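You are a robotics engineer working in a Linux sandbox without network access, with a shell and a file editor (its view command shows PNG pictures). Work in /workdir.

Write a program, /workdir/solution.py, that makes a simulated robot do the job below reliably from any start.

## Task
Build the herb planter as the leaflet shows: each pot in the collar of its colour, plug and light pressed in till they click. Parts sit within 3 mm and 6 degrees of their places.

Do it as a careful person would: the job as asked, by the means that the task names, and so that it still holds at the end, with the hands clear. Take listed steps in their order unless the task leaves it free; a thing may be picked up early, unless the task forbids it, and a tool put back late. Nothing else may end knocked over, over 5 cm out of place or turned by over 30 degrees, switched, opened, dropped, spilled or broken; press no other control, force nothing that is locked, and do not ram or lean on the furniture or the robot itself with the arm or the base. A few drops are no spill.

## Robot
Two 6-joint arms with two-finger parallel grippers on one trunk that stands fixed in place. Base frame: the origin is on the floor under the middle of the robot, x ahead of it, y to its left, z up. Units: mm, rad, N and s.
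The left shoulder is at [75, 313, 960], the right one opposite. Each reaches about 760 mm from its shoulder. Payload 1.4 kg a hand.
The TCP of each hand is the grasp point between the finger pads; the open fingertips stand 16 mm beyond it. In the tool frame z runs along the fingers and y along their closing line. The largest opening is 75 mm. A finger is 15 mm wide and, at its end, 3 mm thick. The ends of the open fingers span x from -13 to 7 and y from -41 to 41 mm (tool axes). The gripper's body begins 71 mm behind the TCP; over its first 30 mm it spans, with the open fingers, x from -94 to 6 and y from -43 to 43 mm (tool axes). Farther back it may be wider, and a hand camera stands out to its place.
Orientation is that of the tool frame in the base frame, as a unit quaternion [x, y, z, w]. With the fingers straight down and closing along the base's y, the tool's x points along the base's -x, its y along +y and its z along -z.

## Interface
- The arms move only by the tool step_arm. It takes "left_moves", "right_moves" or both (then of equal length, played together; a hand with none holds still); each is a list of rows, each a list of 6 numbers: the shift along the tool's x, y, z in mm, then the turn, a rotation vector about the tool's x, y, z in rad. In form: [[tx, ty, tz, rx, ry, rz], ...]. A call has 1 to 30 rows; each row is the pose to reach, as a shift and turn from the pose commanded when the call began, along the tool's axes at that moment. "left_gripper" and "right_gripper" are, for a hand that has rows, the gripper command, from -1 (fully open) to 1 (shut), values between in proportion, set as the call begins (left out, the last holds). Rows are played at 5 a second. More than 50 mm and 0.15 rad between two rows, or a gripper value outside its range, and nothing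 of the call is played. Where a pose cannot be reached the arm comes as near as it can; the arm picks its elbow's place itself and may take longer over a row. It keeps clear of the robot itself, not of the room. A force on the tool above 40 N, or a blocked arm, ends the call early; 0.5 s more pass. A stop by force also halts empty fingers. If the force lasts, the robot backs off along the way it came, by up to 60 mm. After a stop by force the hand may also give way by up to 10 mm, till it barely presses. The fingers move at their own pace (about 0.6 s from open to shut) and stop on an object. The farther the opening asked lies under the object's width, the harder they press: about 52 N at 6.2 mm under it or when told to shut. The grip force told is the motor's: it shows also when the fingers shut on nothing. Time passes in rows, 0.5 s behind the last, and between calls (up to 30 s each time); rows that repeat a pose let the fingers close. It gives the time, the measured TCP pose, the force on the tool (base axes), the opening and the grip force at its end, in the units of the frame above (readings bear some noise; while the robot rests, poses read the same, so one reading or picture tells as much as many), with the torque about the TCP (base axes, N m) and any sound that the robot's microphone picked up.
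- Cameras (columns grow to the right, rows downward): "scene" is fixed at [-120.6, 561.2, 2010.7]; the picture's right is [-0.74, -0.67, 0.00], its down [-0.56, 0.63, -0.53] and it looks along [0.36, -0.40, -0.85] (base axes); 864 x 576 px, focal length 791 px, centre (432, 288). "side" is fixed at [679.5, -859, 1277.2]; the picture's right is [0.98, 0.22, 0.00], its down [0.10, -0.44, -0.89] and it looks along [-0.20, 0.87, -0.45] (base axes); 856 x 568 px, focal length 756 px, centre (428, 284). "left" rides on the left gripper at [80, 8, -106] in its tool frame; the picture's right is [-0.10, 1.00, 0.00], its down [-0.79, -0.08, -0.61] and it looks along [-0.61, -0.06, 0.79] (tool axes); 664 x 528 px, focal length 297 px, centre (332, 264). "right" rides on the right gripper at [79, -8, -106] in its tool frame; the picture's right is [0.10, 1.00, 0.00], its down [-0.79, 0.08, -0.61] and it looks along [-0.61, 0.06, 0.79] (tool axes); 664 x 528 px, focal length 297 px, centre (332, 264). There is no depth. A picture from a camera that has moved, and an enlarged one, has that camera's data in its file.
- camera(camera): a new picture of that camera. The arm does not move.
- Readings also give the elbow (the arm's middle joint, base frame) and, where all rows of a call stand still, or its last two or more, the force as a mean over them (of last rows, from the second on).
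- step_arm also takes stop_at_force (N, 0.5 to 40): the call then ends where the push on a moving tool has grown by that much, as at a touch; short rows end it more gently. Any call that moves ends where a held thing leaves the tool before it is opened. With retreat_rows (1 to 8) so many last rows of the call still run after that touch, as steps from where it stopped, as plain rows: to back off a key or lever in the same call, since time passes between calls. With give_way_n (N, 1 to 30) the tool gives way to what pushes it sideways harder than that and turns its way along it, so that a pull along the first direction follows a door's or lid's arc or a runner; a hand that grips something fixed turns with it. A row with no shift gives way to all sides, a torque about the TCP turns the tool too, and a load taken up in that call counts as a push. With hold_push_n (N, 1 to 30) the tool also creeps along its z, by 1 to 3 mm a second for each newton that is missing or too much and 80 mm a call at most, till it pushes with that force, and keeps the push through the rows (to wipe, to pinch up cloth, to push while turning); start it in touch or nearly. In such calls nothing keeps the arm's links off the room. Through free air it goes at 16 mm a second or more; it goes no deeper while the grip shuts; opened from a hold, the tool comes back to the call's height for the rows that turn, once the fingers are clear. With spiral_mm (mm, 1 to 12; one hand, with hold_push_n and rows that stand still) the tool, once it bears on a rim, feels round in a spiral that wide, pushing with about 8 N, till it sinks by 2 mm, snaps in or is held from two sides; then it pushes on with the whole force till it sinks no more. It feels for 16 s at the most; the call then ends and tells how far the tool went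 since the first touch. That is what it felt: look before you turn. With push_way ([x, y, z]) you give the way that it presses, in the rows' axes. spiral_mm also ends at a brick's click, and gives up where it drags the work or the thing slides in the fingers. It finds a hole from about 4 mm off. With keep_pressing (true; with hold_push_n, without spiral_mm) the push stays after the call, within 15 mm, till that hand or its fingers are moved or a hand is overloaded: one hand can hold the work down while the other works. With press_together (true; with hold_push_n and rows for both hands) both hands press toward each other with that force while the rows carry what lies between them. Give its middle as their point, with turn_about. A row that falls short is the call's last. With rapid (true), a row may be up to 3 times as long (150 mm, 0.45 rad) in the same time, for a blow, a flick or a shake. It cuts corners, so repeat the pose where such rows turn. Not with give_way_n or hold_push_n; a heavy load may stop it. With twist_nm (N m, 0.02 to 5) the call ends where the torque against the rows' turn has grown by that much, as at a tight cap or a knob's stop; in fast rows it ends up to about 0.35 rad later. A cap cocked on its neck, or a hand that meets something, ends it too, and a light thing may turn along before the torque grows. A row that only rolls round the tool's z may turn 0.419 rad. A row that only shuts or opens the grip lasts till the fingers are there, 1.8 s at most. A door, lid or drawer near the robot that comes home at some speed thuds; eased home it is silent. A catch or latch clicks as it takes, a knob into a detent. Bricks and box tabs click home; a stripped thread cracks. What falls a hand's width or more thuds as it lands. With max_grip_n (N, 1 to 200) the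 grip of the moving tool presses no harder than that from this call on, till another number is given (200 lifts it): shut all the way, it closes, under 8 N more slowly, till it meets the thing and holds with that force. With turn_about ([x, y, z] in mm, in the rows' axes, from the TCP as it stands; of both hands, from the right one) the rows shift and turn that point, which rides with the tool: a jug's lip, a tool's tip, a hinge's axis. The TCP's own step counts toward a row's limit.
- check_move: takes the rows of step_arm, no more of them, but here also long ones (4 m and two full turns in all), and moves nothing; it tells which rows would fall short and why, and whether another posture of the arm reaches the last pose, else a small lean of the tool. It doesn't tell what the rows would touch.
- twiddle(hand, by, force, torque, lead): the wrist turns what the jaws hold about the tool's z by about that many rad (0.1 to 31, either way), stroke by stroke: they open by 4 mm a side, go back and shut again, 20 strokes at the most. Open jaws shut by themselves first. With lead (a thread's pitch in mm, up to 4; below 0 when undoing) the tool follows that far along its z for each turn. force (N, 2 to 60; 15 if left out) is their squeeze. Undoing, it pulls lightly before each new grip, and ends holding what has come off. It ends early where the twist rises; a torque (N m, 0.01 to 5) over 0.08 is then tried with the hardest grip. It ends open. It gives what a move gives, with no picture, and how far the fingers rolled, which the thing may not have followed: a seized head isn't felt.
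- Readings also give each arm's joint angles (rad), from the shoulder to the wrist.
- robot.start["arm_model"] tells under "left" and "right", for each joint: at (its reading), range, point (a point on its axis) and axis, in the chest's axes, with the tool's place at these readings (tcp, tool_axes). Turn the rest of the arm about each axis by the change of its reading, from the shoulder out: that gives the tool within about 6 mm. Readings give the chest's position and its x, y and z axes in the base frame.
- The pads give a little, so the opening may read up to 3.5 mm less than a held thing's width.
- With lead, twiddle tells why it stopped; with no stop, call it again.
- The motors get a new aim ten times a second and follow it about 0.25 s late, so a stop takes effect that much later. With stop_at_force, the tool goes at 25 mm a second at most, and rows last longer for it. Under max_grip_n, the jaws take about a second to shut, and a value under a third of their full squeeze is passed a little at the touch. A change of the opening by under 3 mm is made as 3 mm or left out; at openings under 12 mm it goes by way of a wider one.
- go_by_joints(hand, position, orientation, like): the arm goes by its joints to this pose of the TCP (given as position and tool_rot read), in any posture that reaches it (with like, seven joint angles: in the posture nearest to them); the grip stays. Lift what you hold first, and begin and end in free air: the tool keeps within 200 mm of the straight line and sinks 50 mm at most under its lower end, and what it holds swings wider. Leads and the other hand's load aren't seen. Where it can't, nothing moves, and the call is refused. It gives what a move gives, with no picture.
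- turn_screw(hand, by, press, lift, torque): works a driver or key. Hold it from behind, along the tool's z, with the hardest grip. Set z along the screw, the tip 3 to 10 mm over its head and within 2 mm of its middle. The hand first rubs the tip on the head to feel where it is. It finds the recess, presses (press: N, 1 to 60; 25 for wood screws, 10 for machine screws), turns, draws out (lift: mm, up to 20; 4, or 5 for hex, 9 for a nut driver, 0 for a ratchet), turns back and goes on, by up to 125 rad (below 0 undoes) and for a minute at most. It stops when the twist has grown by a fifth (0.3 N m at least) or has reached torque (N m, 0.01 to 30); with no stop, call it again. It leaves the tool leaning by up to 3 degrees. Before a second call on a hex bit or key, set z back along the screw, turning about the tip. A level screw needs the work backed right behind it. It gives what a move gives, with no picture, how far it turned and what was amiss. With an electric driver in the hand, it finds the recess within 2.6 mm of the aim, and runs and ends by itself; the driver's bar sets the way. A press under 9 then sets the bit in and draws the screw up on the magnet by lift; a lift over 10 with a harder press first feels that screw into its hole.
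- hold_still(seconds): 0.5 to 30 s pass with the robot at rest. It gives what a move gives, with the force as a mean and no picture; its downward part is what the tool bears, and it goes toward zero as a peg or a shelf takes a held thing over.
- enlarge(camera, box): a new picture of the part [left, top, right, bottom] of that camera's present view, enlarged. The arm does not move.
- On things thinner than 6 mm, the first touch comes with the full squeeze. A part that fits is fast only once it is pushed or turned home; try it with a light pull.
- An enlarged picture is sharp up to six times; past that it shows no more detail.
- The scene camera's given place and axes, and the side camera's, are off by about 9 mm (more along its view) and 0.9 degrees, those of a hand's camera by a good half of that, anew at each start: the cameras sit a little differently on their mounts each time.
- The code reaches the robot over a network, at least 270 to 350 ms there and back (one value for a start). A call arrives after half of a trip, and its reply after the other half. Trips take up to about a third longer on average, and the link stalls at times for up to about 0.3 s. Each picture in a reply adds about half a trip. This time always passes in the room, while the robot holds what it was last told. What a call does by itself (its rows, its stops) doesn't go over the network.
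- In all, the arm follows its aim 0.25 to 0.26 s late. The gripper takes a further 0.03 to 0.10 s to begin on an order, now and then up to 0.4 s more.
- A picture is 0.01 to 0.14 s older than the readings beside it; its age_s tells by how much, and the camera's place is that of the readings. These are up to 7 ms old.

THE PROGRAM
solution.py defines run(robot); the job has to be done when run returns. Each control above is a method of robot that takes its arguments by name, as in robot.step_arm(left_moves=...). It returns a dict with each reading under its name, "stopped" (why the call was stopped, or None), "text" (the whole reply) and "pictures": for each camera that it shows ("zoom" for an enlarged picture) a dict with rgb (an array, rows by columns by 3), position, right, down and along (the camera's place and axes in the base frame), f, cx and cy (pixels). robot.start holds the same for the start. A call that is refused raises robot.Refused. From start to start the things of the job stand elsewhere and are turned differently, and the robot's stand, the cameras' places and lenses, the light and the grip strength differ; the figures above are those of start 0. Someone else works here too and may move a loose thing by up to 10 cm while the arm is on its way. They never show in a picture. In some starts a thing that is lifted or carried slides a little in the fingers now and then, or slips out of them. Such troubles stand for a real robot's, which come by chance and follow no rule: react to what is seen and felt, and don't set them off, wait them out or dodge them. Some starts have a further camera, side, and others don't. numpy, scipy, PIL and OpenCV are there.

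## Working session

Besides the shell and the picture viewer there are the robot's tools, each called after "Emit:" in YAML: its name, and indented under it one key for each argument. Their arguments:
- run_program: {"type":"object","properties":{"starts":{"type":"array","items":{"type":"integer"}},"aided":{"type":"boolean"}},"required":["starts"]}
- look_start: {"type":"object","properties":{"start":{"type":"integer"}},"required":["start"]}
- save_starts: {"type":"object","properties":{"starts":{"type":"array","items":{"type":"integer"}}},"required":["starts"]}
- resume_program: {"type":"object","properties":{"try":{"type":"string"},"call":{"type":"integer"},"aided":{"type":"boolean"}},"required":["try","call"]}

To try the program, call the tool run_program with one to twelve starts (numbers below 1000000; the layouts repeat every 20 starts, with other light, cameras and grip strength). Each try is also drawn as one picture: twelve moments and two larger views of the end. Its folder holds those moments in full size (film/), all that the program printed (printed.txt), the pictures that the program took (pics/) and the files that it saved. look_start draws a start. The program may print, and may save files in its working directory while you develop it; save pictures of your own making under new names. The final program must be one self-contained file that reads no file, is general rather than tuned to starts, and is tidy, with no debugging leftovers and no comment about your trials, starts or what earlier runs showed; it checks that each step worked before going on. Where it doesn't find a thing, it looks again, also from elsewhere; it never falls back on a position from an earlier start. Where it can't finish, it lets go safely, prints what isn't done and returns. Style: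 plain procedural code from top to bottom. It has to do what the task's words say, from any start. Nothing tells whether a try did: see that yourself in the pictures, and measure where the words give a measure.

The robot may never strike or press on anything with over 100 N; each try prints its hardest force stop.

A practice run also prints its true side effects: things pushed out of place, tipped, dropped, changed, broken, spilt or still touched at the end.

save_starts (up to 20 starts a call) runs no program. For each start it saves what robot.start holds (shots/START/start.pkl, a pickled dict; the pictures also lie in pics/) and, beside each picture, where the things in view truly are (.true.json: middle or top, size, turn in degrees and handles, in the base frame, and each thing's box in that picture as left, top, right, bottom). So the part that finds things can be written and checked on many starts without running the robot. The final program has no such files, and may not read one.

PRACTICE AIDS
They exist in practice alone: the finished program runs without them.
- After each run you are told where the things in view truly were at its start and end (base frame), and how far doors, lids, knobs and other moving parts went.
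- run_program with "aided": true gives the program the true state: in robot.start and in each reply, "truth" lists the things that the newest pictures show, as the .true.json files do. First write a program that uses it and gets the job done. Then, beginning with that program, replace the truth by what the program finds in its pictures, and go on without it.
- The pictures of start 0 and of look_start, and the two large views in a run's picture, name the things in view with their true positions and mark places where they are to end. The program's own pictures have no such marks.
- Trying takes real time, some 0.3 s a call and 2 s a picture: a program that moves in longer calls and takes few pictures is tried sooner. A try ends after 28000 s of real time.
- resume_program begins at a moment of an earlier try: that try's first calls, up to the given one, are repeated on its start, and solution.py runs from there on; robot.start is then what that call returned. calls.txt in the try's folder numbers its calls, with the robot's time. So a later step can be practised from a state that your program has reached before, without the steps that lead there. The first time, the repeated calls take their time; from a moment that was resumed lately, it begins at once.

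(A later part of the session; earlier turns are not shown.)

```bash
cd /workdir; cat src/p1_model.py src/p2_world.py
```

```text
"""Builds the herb planter: deck, four pots, water gauge, filler plug, light.

The parts' shapes are known; where they are is found in the pictures. Every look
fits the shapes' edges to the pictures, and so corrects the parts' poses, the
cameras' poses and the arms' joint errors together. Units: mm, rad, N.
"""
import collections
import functools
import itertools

import cv2
import numpy as np
from scipy.spatial import ConvexHull
from scipy.spatial.transform import Rotation

DEG = np.pi / 180
UP = np.array([0., 0., 1.])


class Trouble(Exception):
    """A step that cannot be finished."""


# ---------------------------------------------------------------- poses (4 x 4 matrices)

def turn(vector):
    return cv2.Rodrigues(np.array(vector, float))[0]


def pose(position=(0, 0, 0), axes=np.eye(3)):
    T = np.eye(4)
    T[:3, :3], T[:3, 3] = axes, position
    return T


def upright(x, y, z, yaw=0.):
    return pose((x, y, z), turn([0, 0, yaw]))


def inverse(T):
    return pose(-T[:3, :3].T @ T[:3, 3], T[:3, :3].T)


def carried(T, points):
    return np.asarray(points, float) @ T[:3, :3].T + T[:3, 3]


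def shifted(T, by):
    return pose(T[:3, 3] + by, T[:3, :3])


def as_step(T):
    """A pose as six numbers: its shift and its rotation vector."""
    return np.r_[T[:3, 3], Rotation.from_matrix(T[:3, :3]).as_rotvec()]


def unit(v):
    return v / np.maximum(np.linalg.norm(v, axis=-1, keepdims=True), 1e-9)


def tilt_of(T):
    return np.arccos(np.clip(T[2, 2], -1, 1))


def heading_of(T):
    return np.arctan2(T[1, 0], T[0, 0])


# ---------------------------------------------------------------- shapes

def hull(colour, corners, bevel=0.):
    """A convex solid: the hull of the corners, grown by the bevel."""
    corners = np.array(corners, float)
    h = ConvexHull(corners)
    edges = [corners[np.delete(h.simplices[i], k)]
             for i, near in enumerate(h.neighbors) for k, j in enumerate(near)
             if i < j and h.equations[i, :3] @ h.equations[j, :3] < .9999]
    middle = corners.mean(0)
    return dict(colour=colour, bevel=bevel, edges=edges, middle=middle,
                planes=np.unique(h.equations.round(6), axis=0) - [0, 0, 0, bevel],
                radius=np.linalg.norm(corners - middle, axis=1).max() + 2 * bevel)


def box(colour, xs, ys, zs, bevel=0.):
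    spans = [(min(span) + bevel, max(span) - bevel) for span in (xs, ys, zs)]
    return hull(colour, list(itertools.product(*spans)), bevel)


def drum(colour, zs, radii, bore=0., at=(0, 0), bevel=0.):
    """An upright cylinder or cone, with a bore if one is given."""
    radii = np.broadcast_to(radii, 2).astype(float)
    return dict(colour=colour, bevel=bevel, zs=zs, radii=radii, bore=bore,
                middle=np.r_[at, np.mean(zs)], radius=np.hypot(radii.max(), (zs[1] - zs[0]) / 2))


def ring(radius, z, count=16, at=(0, 0)):
    a = np.arange(count) * 2 * np.pi / count
    return np.c_[at[0] + radius * np.cos(a), at[1] + radius * np.sin(a), np.full(count, z)]


def frame(half_x, half_y, z, at=(0, 0), pitch=20):
    xs, ys = (np.linspace(-h, h, int(2 * h / pitch) + 2) for h in (half_x, half_y))
    points = [(x, y, z) for x in xs for y in ys if abs(x) == half_x or abs(y) == half_y]
    return np.array(points) + np.r_[at, 0]


# Each part's origin is the middle of its foot. The x of trough and deck points to the
# end with the small holes, their y to the back, where the light's socket is.
COLLARS = {"green": (-125, 0), "purple": (-60, 0), "yellow": (5, 0), "orange": (70, 0)}
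POTS = {"parsley pot": "orange", "chive pot": "yellow", "thyme pot": "purple", "basil pot": "green"}
GAUGE_HOLE, PLUG_HOLE, SOCKET = (133, 20), (133, -20), (0, 60.4)
RIM, LEDGE, PLATE, COLLAR, BUSH = 70, 62, 5, 14, 9


def part_shapes():
    shapes = {
        "board": [box("board", (-395, 395), (-165, 165), (-11, 0), .5)],
        "trough": [box("white", (-165, 165), (-50, -46), (0, RIM), 1),
                   box("white", (-165, 165), (46, 50), (0, RIM), 1),
                   box("white", (-165, -161), (-50, 50), (0, RIM), 1),
                   box("white", (161, 165), (-50, 50), (0, RIM), 1),
                   box("white", (-163, 163), (-48, 48), (0, 4)),
                   box("white", (-14.4, 14.4), (49, 70.8), (25, RIM), .5)],
        "deck": [box("deck", (-160, 160), (-45, 45), (0, PLATE))],
        "plug": [drum("blue", (0, 8), (9.2, 10), bevel=.3), drum("blue", (8, 21.2), 13.3, bevel=1)],
        "gauge": [drum("white", (0, 45), 6, bevel=.5), drum("white", (45, 58), 10.5, bevel=.5),
                  drum("glass", (58, 85.6), 6, bevel=.5)],
        "gauge holder": [drum("wood", (0, 46), 13.6, bevel=.5)],
        "light": [box("metal", (-9.8, 9.8), (-5.9, 5.9), (0, 170.5), .8),
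                  box("white", (-9.8, 9.8), (-50, 5.9), (170.5, 180), 2),
                  box("white", (-95.1, 95.1), (-76.2, -45), (168.4, 182.2), 5)],
        "light holder": [box("wood", (-16, 16), (-14.5, 14.5), (0, 35), .5)]}
    for pot, colour in POTS.items():
        shapes["deck"] += [drum("dark", (0, PLATE - .01), 22.1, 22, COLLARS[colour]),
                           drum(colour, (PLATE, COLLAR), 25.9, 22, COLLARS[colour], .4)]
        shapes[pot] = [drum(colour, (0, 45), (16.5, 21.3)), drum(colour, (45, 60), 25.45, 22.3, bevel=.5),
                       drum("soil", (46, 56), 22.4)]
    for at, bore in ((GAUGE_HOLE, 6.5), (PLUG_HOLE, 10.5)):
        shapes["deck"] += [drum("dark", (0, BUSH - .5), bore + .1, bore, at),
                           drum("deck", (PLATE, BUSH), bore + 4, bore + .05, at)]
    shapes["deck"][0]["holes"] = [(s["middle"], s["bore"]) for s in shapes["deck"] if s["colour"] == "dark"]
    return shapes


# Corners of a finger's pieces: x and z in the tool frame, and the finger's thickness there.
FINGER_END = [(-5, 16, 2.6), (5.3, 16, 2.6), (-16, 5, 4.8), (4.8, -8, 7.4), (-25.5, -8, 7.4)]
FINGER_MIDDLE = [(5, -8, 7.6), (-27, -8, 7.6), (7, -38, 22), (-60, -38, 18)]
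FINGER_ROOT = [(7, -38, 22), (-60, -38, 18), (7, -66, 32), (-98, -66, 28), (-98, -52, 22)]
HAND_BODY = [box("robot", (-96, 8), (-46, 46), (-92, -66)), box("robot", (-92, -4), (-38, 38), (-205, -92)),
             box("robot", (-10, 80), (-14, 14), (-130, -114)), box("robot", (84, 104), (-24, 24), (-136, -108))]
LINKS = [box("robot", (-45, 45), (-42, 42), (-45, 310)), box("robot", (-75, 40), (-45, 45), (-45, 290)),
         box("robot", (-55, 45), (-45, 45), (-35, 110))]


@functools.lru_cache(None)
def hand_shapes(opening):
    return [hull(colour, [(x, side * (opening / 2 + y), z) for x, z, thick in corners for y in (0, thick)])
            for colour, corners in (("finger", FINGER_END), ("robot", FINGER_MIDDLE), ("robot", FINGER_ROOT))
            for side in (1, -1)] + HAND_BODY


# Colours: log brightness and its spread; log red/green and log blue/green; their spread
# along and across the way of growing saturation.
COLOURS = {"white": (5.4, .22, .01, -.03, .05, .045), "deck": (4.7, .42, .03, -.03, .05, .045),
           "dark": (3.7, .35, .02, -.04, .09, .06), "finger": (3.9, .4, .02, -.02, .08, .06),
           "board": (4.9, .4, .16, -.25, .06, .045), "wood": (4.9, .3, .24, -.44, .07, .045),
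           "soil": (4.3, .4, .17, -.22, .09, .06), "red": (4.9, .35, .55, -.03, .16, .07),
           "green": (4.7, .55, -.46, -.6, .2, .08), "purple": (4.6, .6, .35, .47, .15, .07),
           "yellow": (4.9, .45, .15, -1., .22, .08), "orange": (4.45, .5, .71, -.8, .2, .09),
           "blue": (4.8, .45, -.52, .39, .15, .08)}


def part_marks():
    """For each part: groups of points that show a colour (True) or do not show it (False)."""
    marks = {
        "board": [("board", True, frame(385, 155, 0, pitch=30)), ("board", False, frame(412, 182, 0, pitch=30))],
        "trough": [("white", True, np.vstack([frame(161, 46, RIM), frame(161, 46, 3)])),
                   ("white", False, np.vstack([frame(172, 57, RIM), frame(172, 57, 0)]))],
        "deck": [(colour, True, ring(24, COLLAR, at=at)) for colour, at in COLLARS.items()]
        + [("deck", True, frame(154, 39, PLATE))],
        "plug": [("blue", True, np.vstack([ring(10, 21, 8), ring(5, 15, 4)])), ("blue", False, ring(22, 16))],
        "gauge": [("white", True, ring(8, 57, 8)), ("red", True, ring(1, 70, 3)),
                  ("white", False, ring(20, 52)), ("red", False, ring(13, 70))],
        "light": [("white", True, frame(89, 11, 180, (0, -60.6), 12)), ("white", True, frame(5, 18, 178, (0, -18), 8)),
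                  ("white", False, frame(104, 26, 176, (0, -60.6), 12)), ("white", False, frame(19, 10, 176, (0, -10), 8))]}
    for pot, colour in POTS.items():
        marks[pot] = [(colour, True, ring(24, 59)), (colour, False, ring(14, 60)), (colour, False, ring(36, 56)),
                      ("soil", True, ring(15, 58))]
    return marks


MARKS = part_marks()


def ray_to_solid(solid, eye, ways):
    """How far each ray goes till it meets the solid (inf where it misses)."""
    if "planes" in solid:
        normals, offsets = solid["planes"][:, :3], solid["planes"][:, 3]
        slope = ways @ normals.T + 1e-12
        t = -(normals @ eye + offsets) / slope
        enter, leave = np.where(slope < 0, t, -np.inf).max(1), np.where(slope > 0, t, np.inf).min(1)
        met = (enter < leave) & (enter > 0)
        for middle, bore in solid.get("holes", ()):
            met &= np.linalg.norm((eye + enter[:, None] * ways - middle)[:, :2], axis=1) > bore + .01
        return np.where(met, enter, np.inf)
    (z0, z1), (r0, r1), bore = solid["zs"], solid["radii"], solid["bore"]
    eye = eye - np.r_[solid["middle"][:2], z0]
    found = []
    for z, radius in ((0, r0), (z1 - z0, r1)):
        t = (z - eye[2]) / (ways[:, 2] + 1e-12)
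        off = np.linalg.norm(eye[:2] + t[:, None] * ways[:, :2], axis=1)
        found.append(np.where((off <= radius) & (off >= bore), t, np.inf))
    for radius, taper, sign in ((r0, (r1 - r0) / (z1 - z0), -1), (bore, 0, 1))[:2 if bore else 1]:
        level = radius + taper * eye[2]
        a = ways[:, 0] ** 2 + ways[:, 1] ** 2 - (taper * ways[:, 2]) ** 2 + 1e-12
        b = ways[:, :2] @ eye[:2] - taper * level * ways[:, 2]
        root = b * b - a * (eye[:2] @ eye[:2] - level * level)
        t = (-b + sign * np.sqrt(np.maximum(root, 0))) / a
        z = eye[2] + t * ways[:, 2]
        found.append(np.where((root > 0) & (z >= 0) & (z <= z1 - z0), t, np.inf))
    return np.where(np.array(found) > 0, found, np.inf).min(0)


def distance_to_solid(solid, points):
    """About how far each point lies outside the solid (below 0: inside)."""
    if "planes" in solid:
        over = points @ solid["planes"][:, :3].T + solid["planes"][:, 3]
    else:
        off = np.linalg.norm(points[:, :2] - solid["middle"][:2], axis=1)
        over = np.c_[off - np.interp(points[:, 2], solid["zs"], solid["radii"]),
                     solid["zs"][0] - points[:, 2], points[:, 2] - solid["zs"][1]]
    two = np.sort(over, axis=1)[:, -2:]
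    return np.where(two[:, 0] > 0, np.minimum(np.hypot(*two.T), 1.25 * two[:, 1]), two[:, 1])


def edge_points(solid, eye, pitch):
    """Points along the solid's edges and outline as seen from the eye: places, tangents, edge numbers."""
    bevel, lines, runs = solid["bevel"], solid.get("edges", []), []
    if "zs" in solid:
        (z0, z1), (r0, r1), bore, at = solid["zs"], solid["radii"], solid["bore"], solid["middle"][:2]
        ends = [(r0 - bevel, z0 + bevel), (r1 - bevel, z1 - bevel)]
        for radius, z in ends + [(bore + bevel, z) for _, z in ends if bore]:
            circle = ring(1, 0, max(12, int(2 * np.pi * radius / pitch)))
            runs.append((circle * radius + np.r_[at, z], np.cross(UP, circle)))
        e = eye - np.r_[at, z0]
        half = np.arccos(np.clip((r0 + (r1 - r0) / (z1 - z0) * e[2]) / np.hypot(*e[:2]), -1, 1))
        lines = [np.array([np.r_[at + radius * np.array([np.cos(a), np.sin(a)]), z] for radius, z in ends])
                 for a in np.arctan2(e[1], e[0]) + np.array([-half, half])]
    for a, b in lines:
        count = max(2, int(np.linalg.norm(b - a) / pitch))
        share = (np.arange(count) + .5) / count * .92 + .04
        runs.append((a + share[:, None] * (b - a), np.tile(unit(b - a), (count, 1))))
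    return (np.vstack([r[0] for r in runs]), np.vstack([r[1] for r in runs]),
            np.concatenate([np.full(len(r[0]), k) for k, r in enumerate(runs)]))


# ---------------------------------------------------------------- the arms

SIDES = {"left": 1, "right": -1}
OTHER = {"left": "right", "right": "left"}
UPPER_ARM, FOREARM, FOREARM_SLANT = 264., np.hypot(245, 60), np.arctan2(60, 245)
SHOULDER_OUT, WRIST, WRIST_TO_TCP = 20., 74., np.array([44., 0, 166.3])
TOOL_AHEAD = np.array([[0, 0, 1], [0, 1, 0], [-1, 0, 0.]])
JOINT_LOW = np.array([-2.4, -1.4, .72, -1.42, -1.4, -1.93])    # for planning: the elbow keeps some bend
JOINT_HIGH = np.array([2.4, 1.9, 2.6, 1.42, 1.4, 1.93])
JOINT_SPARE = np.array([.1, .1, .36, .1, .1, .1])              # how much farther the joints may be commanded
BASE = {}


def arm_chain(hand, q):
    """The tool's pose at the joint angles q, and each joint's point and axis."""
    base = turn([0, 0, q[0]])
    upper = base @ turn([0, q[1], 0])
    fore = upper @ turn([0, q[2] - FOREARM_SLANT, 0])
    wrist = upper @ turn([0, q[2] + q[3] - np.pi / 2, 0])
    tool = wrist @ turn([0, 0, q[4]]) @ TOOL_AHEAD @ turn([0, 0, q[5]])
    points = np.cumsum([BASE[hand], base[:, 0] * SHOULDER_OUT, upper[:, 2] * UPPER_ARM, fore[:, 2] * FOREARM,
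                        wrist[:, 0] * WRIST, np.zeros(3)], axis=0)
    axes = np.array([UP, base[:, 1], base[:, 1], base[:, 1], wrist[:, 2], tool[:, 2]])
    return pose(points[5] + tool @ WRIST_TO_TCP, tool), points, axes


def arm_solids(hand, q, opening):
    """The hand's and the arm's solids, as (pose, solid)."""
    T, points, axes = arm_chain(hand, q)
    solids = [(T, solid) for solid in hand_shapes(round(opening, 1))]
    for start, end, link in zip(points[1:], points[2:], LINKS):
        along = unit(end - start)
        solids.append((pose(start, np.c_[np.cross(axes[1], along), axes[1], along]), link))
    return solids


def joints_for(hand, T):
    """Joint angles for a tool pose; out of reach, the elbow comes out straight."""
    w = T[:3, 3] - T[:3, :3] @ WRIST_TO_TCP - BASE[hand]
    swing = np.arctan2(w[1], w[0])
    tool = turn([0, 0, -swing]) @ T[:3, :3]
    pitch, yaw = np.arctan2(-tool[2, 2], tool[0, 2]), np.arcsin(np.clip(tool[1, 2], -1, 1))
    rest = (turn([0, pitch, 0]) @ turn([0, 0, yaw]) @ TOOL_AHEAD).T @ tool
    out, up = np.hypot(w[0], w[1]) - SHOULDER_OUT - WRIST * np.cos(pitch), w[2] + WRIST * np.sin(pitch)
    bend = np.arccos(np.clip((out ** 2 + up ** 2 - UPPER_ARM ** 2 - FOREARM ** 2) / (2 * UPPER_ARM * FOREARM), -1, 1))
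    shoulder = np.arctan2(out, up) - np.arctan2(FOREARM * np.sin(bend), UPPER_ARM + FOREARM * np.cos(bend))
    elbow = bend + FOREARM_SLANT
    return np.array([swing, shoulder, elbow, pitch - shoulder - elbow + np.pi / 2, yaw,
                     np.arctan2(rest[1, 0], rest[0, 0])])
< truncated lines 306-380 >
...SIDES:
            solids += arm_solids(name, JOINTS[name] + JOINT_ERROR[name], READ[name + "_grip_width"])
        else:
            T = where(name)
            solids += [(T, solid) for solid in SHAPES[name]]
    return solids


def correct(change):
    for name in THINGS:
        step = change[SLOT[name]]
        if name in SIDES:
            JOINT_ERROR[name] = JOINT_ERROR[name] + step
        elif name in POSE:
            POSE[name] = POSE[name] @ pose(step[:3], turn(step[3:]))


def take_readings(reply):
    READ.update(reply)
    HEARD.append(reply["text"])
    for hand, side in SIDES.items():
        q = reply[hand + "_joint angles"]
        q = np.array([-side * q[0], q[1], q[3], q[4], side * (q[5] - np.pi / 2), -side * q[6]])
        q = joints_for(hand, pose(reply[hand + "_position"], arm_chain(hand, q)[0][:3, :3]))
        moved = np.abs(q - JOINTS.get(hand, q))
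        DOUBT[SLOT[hand], SLOT[hand]] += np.diag((np.minimum(moved, .004) * [.4, .4, .4, .7, .7, .7]) ** 2
                                                 + moved * .004 ** 2)
        JOINTS[hand] = q


def camera_pose(picture):
    axes = Rotation.from_matrix(np.c_[picture["right"], picture["down"], picture["along"]])
    return pose(picture["position"], axes.as_matrix())


def start_world(start):
    for table in (POSE, PARENT, SHAPES, READ, JOINTS, LAST_VIEW, HEARD):
        table.clear()
    DOUBT[:] = 0
    SHAPES.update(part_shapes())
    for hand in SIDES:
        points = np.array(start["arm_model"][hand]["point"])
        BASE[hand] = np.r_[points[0, :2], points[1, 2]] + start["chest position"]
        JOINT_ERROR[hand], SAG[hand] = np.zeros(6), np.zeros(6)
    take_readings(start)
    for hand in SIDES:
        COMMAND[hand] = JOINTS[hand]
        loosen_arm(hand, 6, 3)
    for camera, picture in start["pictures"].items():
        on_hand = camera in SIDES
        set_thing(camera + " camera", camera if on_hand else None, camera_pose(picture),
                  4 if on_hand else 10, .4 if on_hand else .8)
        LAST_VIEW[camera] = dict(picture, camera=camera)


# ---------------------------------------------------------------- pictures

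def photograph(robot, camera):
    LAST_VIEW[camera] = dict(robot.camera(camera=camera)["pictures"][camera], camera=camera)
    return LAST_VIEW[camera]


def pixels_of(picture, points):
    """Column, row and depth of points (base frame) in the picture."""
    local = carried(inverse(where(picture["camera"] + " camera")), points)
    centre = np.array([picture["cx"], picture["cy"]]) - .5
    return local[..., :2] / np.maximum(local[..., 2:], 1.) * picture["f"] + centre, local[..., 2]


def in_picture(picture, points, border=3):
    pixels, depth = pixels_of(picture, points)
    size = np.array(picture["rgb"].shape[1::-1])
    return (pixels > border).all(-1) & (pixels < size - 1 - border).all(-1) & (depth > 15)


def close_up(robot, camera, point, radius):
    """An enlarged picture of what lies within the radius round the point."""
    view = LAST_VIEW[camera]
    size = np.array(view["rgb"].shape[1::-1])
    middle, depth = pixels_of(view, point)
    half = size / 2 * np.clip(2 * radius * view["f"] / max(depth, 1) / size[1], 1 / 5, 1)
    middle = np.clip(middle, half, size - half)
    reply = robot.enlarge(camera=camera, box=[int(v) for v in np.r_[middle - half, middle + half]])
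    return dict(reply["pictures"]["zoom"], camera=camera)


def first_hits(eye, ways, solids):
    """For each ray: the distance to the first solid, and that solid's number (-1: none)."""
    nearest, number = np.full(len(ways), np.inf), np.full(len(ways), -1)
    for k, (T, solid) in enumerate(solids):
        to_middle = carried(T, solid["middle"]) - eye
        near = np.nonzero(to_middle @ to_middle - (ways @ to_middle) ** 2 < (solid["radius"] + .5) ** 2)[0]
        if len(near):
            t = ray_to_solid(solid, carried(inverse(T), eye), ways[near] @ T[:3, :3])
            first = t < nearest[near]
            nearest[near[first]], number[near[first]] = t[first], k
    return nearest, number


def rays_through(picture, pixels):
    flat = (pixels - [picture["cx"] - .5, picture["cy"] - .5]) / picture["f"]
    return unit(np.c_[flat, np.ones(len(flat))]) @ where(picture["camera"] + " camera")[:3, :3].T


def colour_gap(rgb, colour):
    """How unlike the colour each pixel is, in spreads. Glass, metal and the unknown look like anything."""
    if colour not in COLOURS:
        return np.full(rgb.shape[:-1], 2.5)
    bright, bright_spread, red, blue, along, across = COLOURS[colour]
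    logs = np.log(rgb + 12.)
    a, b = logs[..., 0] - logs[..., 1] - red, logs[..., 2] - logs[..., 1] - blue
    c, s = unit(np.array([red, blue]))
    return np.sqrt(((logs.mean(-1) - bright) / bright_spread) ** 2
                   + ((a * c + b * s) / along) ** 2 + ((b * c - a * s) / across) ** 2)


def sample(image, pixels):
    pixels = pixels.astype(np.float32)
    return cv2.remap(image, pixels[..., 0], pixels[..., 1], cv2.INTER_LINEAR)


def expected_edges(picture, names):
    """Points where the picture should show a colour edge of the named things, as a dict of arrays."""
    C = where(picture["camera"] + " camera")
    eye, rows = C[:3, 3], []
    owners, solids = zip(*[(name, solid) for name in [*SIDES, *placed_things()] for solid in solids_of(name)])
    for number, (name, (T, solid)) in enumerate(zip(owners, solids)):
        if name not in names or solid["colour"] == "robot":
            continue
        own_eye = carried(inverse(T), eye)
        pitch = np.clip(7 * np.linalg.norm(own_eye - solid["middle"]) / picture["f"], 1.2, 8)
        points, tangents, edge = edge_points(solid, own_eye, pitch)
        for sign in (1, -1):
            outward = sign * unit(np.cross(tangents, points - own_eye))
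            X = carried(T, points + solid["bevel"] * outward)
            columns = [X, tangents @ T[:3, :3].T, outward @ T[:3, :3].T, np.full(len(X), number), edge + 40 * number,
                       np.full(len(X), solid["bevel"]), np.full(len(X), THINGS.index(name))]
            shown = in_picture(picture, X)
            rows.append([column[shown] for column in columns])
    X, tangents, outward, number, edge, bevel, thing = (np.concatenate(column) for column in zip(*rows))
    pixel, depth = pixels_of(picture, X)
    normal = unit(pixels_of(picture, X + .1 * tangents)[0] - pixel) @ [[0, 1], [-1, 0]]
    normal *= np.sign(((pixels_of(picture, X + .1 * outward)[0] - pixel) * normal).sum(1))[:, None]
    scale, far = picture["f"] / depth, np.linalg.norm(X - eye, axis=1)
    aside = np.maximum(1., (.3 + .45 * bevel) * scale)[:, None] * normal
    t, hit = first_hits(eye, rays_through(picture, np.vstack([pixel - aside, pixel + aside, pixel])), solids)
    t, hit = t.reshape(3, -1), hit.reshape(3, -1)
    inner, outer = np.array([s["colour"] for _, s in solids] + ["unknown"])[hit[:2]]
    keep = ((hit[0] == number) & (inner != outer) & ~np.isin(outer, ["robot", "finger"]) & (np.abs(t[0] - far) < 25 + 5 * bevel)
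            & (t[2] > far - 2 - 4 * bevel) & (t[1] > far - 6 - 4 * bevel) & (inner != "dark"))
    table = dict(X=X, pixel=pixel, normal=normal, scale=scale, edge=edge, thing=thing, inner=inner, outer=outer)
    return {key: value[keep] for key, value in table.items()}


def edge_candidates(picture, edges, reach, most=5):
    """The likeliest real edges across each expected one: their offsets in pixels and their merits."""
    if "smooth" not in picture:
        picture["smooth"] = cv2.GaussianBlur(picture["rgb"].astype(np.float32), (0, 0), .7)
    steps = np.arange(-np.ceil(reach.max()) - 4, np.ceil(reach.max()) + 4.1, .5)
    line = edges["pixel"][:, None] + steps[None, :, None] * edges["normal"][:, None]
    along = (edges["normal"] @ [[0, 1], [-1, 0]])[:, None]
    rgb = sum(sample(picture["smooth"], line + k * along) for k in (-1.3, 0, 1.3)) / 3
    gaps = np.zeros((2,) + rgb.shape[:2])
    for gap, colours in zip(gaps, (edges["inner"], edges["outer"])):
        for colour in set(colours):
            gap[colours == colour] = np.minimum(colour_gap(rgb[colours == colour], colour), 9)
    strength = np.linalg.norm(rgb[:, 5:-1] - rgb[:, 1:-5], axis=2)
    before, here, after = strength[:, :-2], strength[:, 1:-1], strength[:, 2:]
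    inside, outside = gaps[:, :, :-8], gaps[:, :, 8:]
    change = outside[0] - inside[0] + inside[1] - outside[1]
    change[~np.isin(edges["inner"], list(COLOURS))] += 1.5
    merit = (np.clip(change / 4, 0, 1) * np.clip((here - 8) / 25, 0, 1)
             / (1 + (inside[0] / 4.5) ** 4) / (1 + (outside[1] / 6) ** 4))
    merit *= (here >= before) & (here > after) & (np.abs(steps[4:-4]) <= reach[:, None])
    offset = steps[4:-4] + .25 * np.clip((before - after) / np.minimum(before - 2 * here + after, -1e-6), -1, 1)
    best = np.argsort(-merit, axis=1)[:, :most]
    return np.take_along_axis(offset, best, 1), np.take_along_axis(merit, best, 1)


def pixel_slopes(picture, edges):
    """How far each expected edge moves across itself, in pixels, with each unknown."""
    camera = picture["camera"] + " camera"
    C = where(camera)
    local = carried(inverse(C), edges["X"])
    g = np.c_[edges["normal"], -(edges["normal"] * local[:, :2]).sum(1) / local[:, 2]] @ C[:3, :3].T
    g = np.c_[g, np.cross(edges["X"], g)] * edges["scale"][:, None]
    slopes = np.zeros((len(g), len(DOUBT)))
    for k in set(edges["thing"]):
        slopes[edges["thing"] == k] = g[edges["thing"] == k] @ (twists(THINGS[k]) - twists(camera))
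    return slopes


def best_match(A, offsets, merits, noise, weight, done, starts):
    """Finds the change y that brings the most edges (A y) onto candidates; y + done has a unit prior."""
    def refine(y, blurs):
        for blur in blurs:
            spread = np.hypot(noise, blur * np.linalg.norm(A, axis=1))
            miss = offsets - (A @ y)[:, None]
            pull = merits / (1 + (miss / (2 * spread[:, None])) ** 2) ** 2
            w = pull.max(1) * weight / spread ** 2
            target = np.take_along_axis(offsets, pull.argmax(1)[:, None], 1)[:, 0]
            information = A.T @ (A * w[:, None]) + np.eye(len(y))
            y = np.linalg.solve(information, A.T @ (w * target) - done)
        return 3 * (pull.max(1) * weight).sum() - ((y + done) ** 2).sum() / 2, y, information

    guesses = np.random.default_rng(0).normal(size=(starts, A.shape[1]))
    found = [refine(np.zeros(A.shape[1]), blurs) for blurs in ([.03, .01, 0, 0], [.3, .2, .1, .06, .03, .01, 0, 0])]
    found += [refine(guess, [.3, .2, .1, .06, .03, .01, 0, 0]) for guess in guesses]
    return max(found, key=lambda f: f[0])[1:]


def fit(pictures, names, rounds=3):
    """Corrects the world by the pictures. Tells, for each named thing, the share of its edges that were found."""
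    scales = np.sqrt(np.diag(DOUBT)) + 1e-9
    values, vectors = np.linalg.eigh(DOUBT / np.outer(scales, scales))
    root = scales[:, None] * vectors[:, values > 1e-9] * np.sqrt(values[values > 1e-9])
    done, left_over = np.zeros(root.shape[1]), np.eye(root.shape[1])
    for round_ in range(rounds):
        rows = []
        for picture in pictures:
            edges = picture["edges"] = expected_edges(picture, names)
            if len(edges["X"]) < 5:
                continue
            A = pixel_slopes(picture, edges) @ root
            noise = np.hypot(.3, .15 * edges["scale"])
            spread = np.linalg.norm(A, axis=1) * .4 ** round_
            offsets, merits = edge_candidates(picture, edges, np.minimum(3 * spread + 3 * noise + 1.5, 90))
            _, group, count = np.unique(edges["edge"], return_inverse=True, return_counts=True)
            rows.append((A, offsets, merits, noise, count[group] ** -.5, edges["thing"]))
        if not rows:
            return {name: 0. for name in names}
        A, offsets, merits, noise, weight, thing = (np.concatenate(column) for column in zip(*rows))
        values, vectors = np.linalg.eigh(A.T @ (A * (weight / noise ** 2)[:, None]))
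        seen = vectors[:, values > .01]
        y, information = best_match(A @ seen, offsets, merits, noise, weight, done @ seen, 24 if round_ == 0 else 0)
        correct(root @ seen @ y)
        done += seen @ y
        left_over = np.eye(len(done)) + seen @ (np.linalg.inv(information) - np.eye(len(y))) @ seen.T
    DOUBT[:] = root @ left_over @ root.T
    found = ((np.abs(offsets - (A @ seen @ y)[:, None]) < 3 * noise[:, None]) & (merits > .15)).any(1)
    return {name: found[thing == THINGS.index(name)].sum() / ((thing == THINGS.index(name)).sum() + 8) for name in names}


def colour_map(picture, colour):
    """How well each pixel shows the colour, leaving out what the things found so far account for."""
    height, width = picture["rgb"].shape[:2]
    pixels = np.mgrid[2:width:4, 2:height:4].T
    solids = solids_of(*SIDES, *placed_things())
    hit = first_hits(where(picture["camera"] + " camera")[:3, 3], rays_through(picture, pixels.reshape(-1, 2)), solids)[1]
    shown = np.array([s["colour"] for _, s in solids] + ["unknown"])[hit].reshape(pixels.shape[:2])
    known = cv2.resize(cv2.dilate(np.uint8(np.isin(shown, [colour, "robot"])), np.ones((3, 3))), (width, height))
    return np.float32((known == 0) / (1 + (colour_gap(picture["rgb"], colour) / 2.8) ** 6))


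def search(picture, name, base, half_size, pitch, headings):
    """The part's likeliest poses in the picture, best first, as (score, pose).

    They are sought upright on the plane of the pose `base`, within half_size round its origin."""
    points = np.vstack([group[2] for group in MARKS[name]])
    pad = int(np.hypot(points[:, 0], points[:, 1]).max() / pitch) + 2
    nx, ny = (int(h / pitch) for h in half_size)
    grid = np.stack(np.meshgrid(np.arange(-nx - pad, nx + pad + 1), np.arange(-ny - pad, ny + pad + 1), [0],
                                indexing="ij"), -1)[:, :, 0] * float(pitch)
    maps = {colour: colour_map(picture, colour) for colour in {mark[0] for mark in MARKS[name]}}
    layers = {(colour, z): sample(maps[colour], pixels_of(picture, carried(base, grid + z * UP))[0])
              for colour, _, group in MARKS[name] for z in set(group[:, 2])}
    found = []
    for heading in headings:
        score = 1.
        for colour, shows, group in MARKS[name]:
            cells = np.round(group @ turn([0, 0, heading]).T / pitch).astype(int) + pad
            share = sum(layers[colour, z][i:i + 2 * nx + 1, j:j + 2 * ny + 1]
                        for (i, j, _), z in zip(cells, group[:, 2])) / len(group)
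            score = score * (share if shows else 1 - share)
        for _ in range(3):
            i, j = np.unravel_index(score.argmax(), score.shape)
            found.append((score[i, j] ** (1 / len(MARKS[name])),
                          base @ upright((i - nx) * pitch, (j - ny) * pitch, 0, heading)))
            score[max(i - 8, 0):i + 9, max(j - 8, 0):j + 9] = 0
    return sorted(found, key=lambda f: -f[0])
```

```bash
cd /workdir; cat src/p3_motion.py src/p4_find.py
```

```text
# ---------------------------------------------------------------- moving

STIFFNESS = np.array([80., 80, 80, 11, 11, 11]) * 1000      # of the joints, N mm per rad
DITHER = np.array([.018, .045, -.03, -.037, .037, .037])    # shakes the joints free of their friction
OPEN = 75.
BEHIND_BOARD = hull("robot", [(x, y, z) for x in (-260, 260) for y, z in ((172, -20), (330, 260), (500, 260), (500, -20))])


def aim_for(hand, T):
    """The joint readings at which the tool truly is at T."""
    return joints_for(hand, T) - JOINT_ERROR[hand]


def slack(hand, T):
    """How far the nearest joint stays from its limit at the pose T (below 0: out of reach)."""
    q = aim_for(hand, T)
    return min((q - JOINT_LOW).min(), (JOINT_HIGH - q).min())


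def subdivide(hand, path, step, angle):
    """The path of joint angles without its start, in steps of at most so many mm and rad."""
    rows = []
    for a, b in zip(path, path[1:]):
        gap = as_step(inverse(arm_chain(hand, a)[0]) @ arm_chain(hand, b)[0])
        count = int(max(np.linalg.norm(gap[:3]) / step, np.linalg.norm(gap[3:]) / angle, np.abs(b - a).max() / angle))
        rows += list(np.linspace(a, b, count + 2)[1:])
    return rows


def play(robot, hand, path, **options):
    """Commands these joint angles in turn. Tells why it was stopped, if it was."""
    rows = subdivide(hand, [COMMAND[hand], *np.clip(path, JOINT_LOW - JOINT_SPARE, JOINT_HIGH + JOINT_SPARE)], 45, .142)
    for first in range(0, len(rows), 30):
        origin, part = inverse(arm_chain(hand, COMMAND[hand])[0]), rows[first:first + 30]
        moves = [as_step(origin @ arm_chain(hand, q)[0]).tolist() for q in part]
        take_readings(robot.step_arm(**{hand + "_moves": moves}, **options))
        COMMAND[hand] = part[-1]
        if READ["stopped"] or "out of reach" in READ["text"]:
            COMMAND[hand] = JOINTS[hand]
            return READ["stopped"] or "out of reach"
    return None


def set_grip(robot, hand, opening, force=200):
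    """Sets the opening, or shuts (opening 0) with the force. Tells the opening that comes of it."""
    play(robot, hand, [COMMAND[hand]] * 8, max_grip_n=force, **{hand + "_gripper": 1 - 2 * min(opening, OPEN) / OPEN})
    return READ[hand + "_grip_width"]


def dithered(path, size, fade=12):
    """The path with a dither on it that dies away at the end."""
    path = list(path) + [path[-1]] * fade
    return [q + DITHER * size * (-1) ** k * min(1, (len(path) - 1 - k) / fade) for k, q in enumerate(path)]


def line_to(hand, T, step):
    """Joint commands that take the tool straight from where it is to T."""
    start = where(hand)
    gap = as_step(inverse(start) @ T)
    count = int(max(np.linalg.norm(gap[:3]), np.linalg.norm(gap[3:]) * 300) / step) + 1
    return [aim_for(hand, start @ pose(gap[:3] * s, turn(gap[3:] * s))) - SAG[hand]
            for s in np.linspace(0, 1, count + 1)[1:]]


def glide(robot, hand, T, step=4, size=.45):
    """Goes straight and slowly to T, dithering lightly."""
    return play(robot, hand, dithered(line_to(hand, T, step), size, 6))


def settle(robot, hand, T, tolerance=1.5, size=1., points=((0, 0, 0),), tries=4):
    """Dithers in free air till these points of the tool are where they are at the pose T."""
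    for _ in range(tries):
        play(robot, hand, dithered(line_to(hand, T, 8), size))
        SAG[hand] = np.clip(SAG[hand] + .6 * (JOINTS[hand] - aim_for(hand, T)), -.07, .07)
        if np.linalg.norm(carried(where(hand), points) - carried(T, points), axis=1).max() < tolerance:
            return


def push_for(hand, point, force):
    """How far the joints must be commanded beyond where they are to exert the force at the point."""
    _, points, axes = arm_chain(hand, JOINTS[hand] + JOINT_ERROR[hand])
    return np.cross(axes, point - points) @ force / STIFFNESS


def outline(solids):
    for _, solid in solids:
        if "outline" not in solid:
            solid["outline"] = edge_points(solid, np.array([999., 0, 0]), 7)[0]
    return np.vstack([carried(T, solid["outline"]) for T, solid in solids])


def clearance(solids, obstacles, least=40.):
    """The least distance between two sets of solids, or `least` if it is more."""
    middles = np.array([np.r_[carried(T, s["middle"]), s["radius"]] for T, s in solids + obstacles])
    ours, theirs = middles[:len(solids), None], middles[None, len(solids):]
    close = np.linalg.norm((ours - theirs)[..., :3], axis=2) < (ours + theirs)[..., 3] + least
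    solids, obstacles = list(itertools.compress(solids, close.any(1))), list(itertools.compress(obstacles, close.any(0)))
    for group, others in ((solids, obstacles), (obstacles, solids)) if solids else ():
        points = outline(others)
        for T, solid in group:
            near = points[((points - carried(T, solid["middle"])) ** 2).sum(1) < (solid["radius"] + max(least, 0)) ** 2]
            if len(near):
                least = min(least, distance_to_solid(solid, carried(inverse(T), near)).min() - solid["bevel"] * ("zs" in solid))
    return least


def load_of(hand):
    return [name for name in placed_things() if PARENT[name] == hand]


def obstacles_for(hand, but=()):
    """What the hand must keep clear of, apart from the other arm."""
    solids = solids_of(*[name for name in placed_things() if name not in but and PARENT[name] != hand])
    return solids + [(where("board"), BEHIND_BOARD)] if "board" in POSE else solids


def travel(robot, hand, goal):
    """Takes the tool, with what it holds, through free air to the pose."""
    obstacles, start = obstacles_for(hand) + solids_of(OTHER[hand]), where(hand)

    def room_at(q):
        T = arm_chain(hand, q + JOINT_ERROR[hand])[0]
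        load = [(T @ POSE[name], solid) for name in load_of(hand) for solid in SHAPES[name]]
        return clearance(arm_solids(hand, q + JOINT_ERROR[hand], READ[hand + "_grip_width"]) + load, obstacles), T[:3, 3]

    ends = [room_at(aim_for(hand, T)) for T in (start, goal)]
    best = (-np.inf, None)
    for up, back in ((0, 0), (30, 0), (60, 0), (0, 60), (60, 60), (110, 40), (110, 120), (180, 80), (180, 200), (260, 200)):
        vias = [shifted(T, up * UP + back * unit((BASE[hand] - T[:3, 3]) * [1, 1, 0])) for T in (start, goal)]
        path = [aim_for(hand, T) for T in (start, *[T for T in vias if slack(hand, T) > -.1], goal)]
        spare = np.inf
        for q in subdivide(hand, path, 20, .08):
            room, point = room_at(q)
            spare = min(spare, room + 2 - min(22, *[end + .25 * np.linalg.norm(point - at) for end, at in ends]))
            if spare < best[0]:
                break
        best = max(best, (spare, path), key=lambda b: b[0])
        if spare >= 0:
            break
    if best[0] < -14 or slack(hand, goal) < -.15:
        raise Trouble(f"the {hand} arm has no free way")
    path = [q - SAG[hand] for q in best[1] for _ in range(2)]
    stopped = play(robot, hand, subdivide(hand, path, 20 if load_of(hand) else 30, .07 if load_of(hand) else .1))
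    if stopped:
        raise Trouble(f"the {hand} arm was stopped: {stopped}")


# ---------------------------------------------------------------- finding the parts

# For each part as it stands on the board: the height of its foot, the headings it is sought at,
# and how much it may differ from standing level there (mm, degrees).
ALL_ROUND = np.arange(0, 360, 4) * DEG
STANDING = {"trough": (0, ALL_ROUND[46:], .3, .1), "deck": (12, ALL_ROUND, .5, .2), "light": (0, ALL_ROUND, 2, 2),
            "gauge": (2, [0], .7, 2), "plug": (0, [0], .3, .3), **{pot: (0, [0], .3, .3) for pot in POTS}}
FOUND = .45


def cameras():
    return [camera for camera in ("left", "right", "scene", "side") if camera in LAST_VIEW]


def anchors():
    return [name for name in placed_things() if "holder" not in name]


def pictures_of(robot, point, radius, which=None):
    """Close-ups of the place from all cameras that face it."""
    return [close_up(robot, camera, point, radius) for camera in which or cameras()
            if in_picture(LAST_VIEW[camera], point, 10)]


def stand(name, T):
    """Enters a part as standing on the board at about T."""
    _, headings, lift, tilt = STANDING[name]
    set_thing(name, "board", T, (7, 7, lift), (tilt, tilt, 3 * (len(headings) > 1)))
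    if name + " holder" in SHAPES:
        set_thing(name + " holder", name, shifted(T, -STANDING[name][0] * UP), 0, 0)


def best_fit(pictures, name, guesses, enter):
    """Tries the guesses of a thing's pose, and keeps the one that the pictures bear out best, if any."""
    def snapshot():
        return dict(POSE), dict(PARENT), dict(JOINT_ERROR), DOUBT.copy()

    def restore(state):
        for table, saved in zip((POSE, PARENT, JOINT_ERROR), state):
            table.clear()
            table.update(saved)
        DOUBT[:] = state[3]

    before = snapshot()
    best = (FOUND, before)
    for guess in guesses:
        enter(name, guess)
        best = max(best, (fit(pictures, [name])[name], snapshot()), key=lambda b: b[0])
        restore(before)
        if best[0] > .7:
            break
    restore(best[1])
    return best[1] is not before


def find(pictures, name):
    """Seeks the part on and round the board."""
    forget(name)
    forget(name + " holder")
    height, headings = STANDING[name][:2]
    base = shifted(where("board"), height * UP)
    if name == "trough":
        headings = headings + 88 * DEG
    guesses = sorted((guess for picture in pictures
                      for guess in search(picture, name, base, (450, 200), 3, headings)[:2] if guess[0] > .4),
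                     key=lambda guess: -guess[0])
    return best_fit(pictures, name, [T for _, T in guesses[:6]], stand)


def lookout(hand, number):
    """Poses high above the near edge of the work: 0 is out of the way, from the others the camera overlooks it."""
    side = SIDES[hand]
    x, y, heading = ((170, 535, 65), (345, 380, -15), (360, 170, -10), (400, 300, 0))[number]
    return pose((x, side * y, 1030), leaning(side * heading * DEG, 20 * DEG))


def find_board(picture):
    guesses = sorted((search(picture, "board", upright(550, 0, z), (250, 350), 8, ALL_ROUND[46:])[0]
                      for z in range(660, 880, 20)), key=lambda guess: -guess[0])
    return best_fit([picture], "board", [T for _, T in guesses[:4]],
                    lambda name, T: set_thing(name, None, T, (30, 30, 40), (.1, .1, 3)))


def overview(robot, camera):
    """Close-ups of the two halves of the board from a fixed camera."""
    return [close_up(robot, camera, carried(where("board"), (x, 0, 50)), 210) for x in (-200, 200)]


def survey(robot):
    """Finds the board and every part, and calibrates the cameras on them and on the fingertips."""
    for hand in SIDES:
        travel(robot, hand, lookout(hand, 0))
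    if not any(find_board(photograph(robot, camera)) for camera in cameras()[2:] * 2):
        raise Trouble("the board was not found")
    for number in range(4):
        pictures = [] if number else overview(robot, "scene")
        for hand in SIDES if number else ():
            travel(robot, hand, lookout(hand, number))
            fit([close_up(robot, hand, where(hand)[:3, 3], 48)], [hand])
        pictures += [photograph(robot, camera) for camera in cameras() if number and camera != "scene"]
        for picture in pictures:
            fit([picture], anchors(), 4)
        for name in STANDING:
            if name not in POSE:
                find(pictures, name)
        if number and all(name in POSE for name in STANDING):
            return
    raise Trouble("not found: " + ", ".join(name for name in STANDING if name not in POSE))
```

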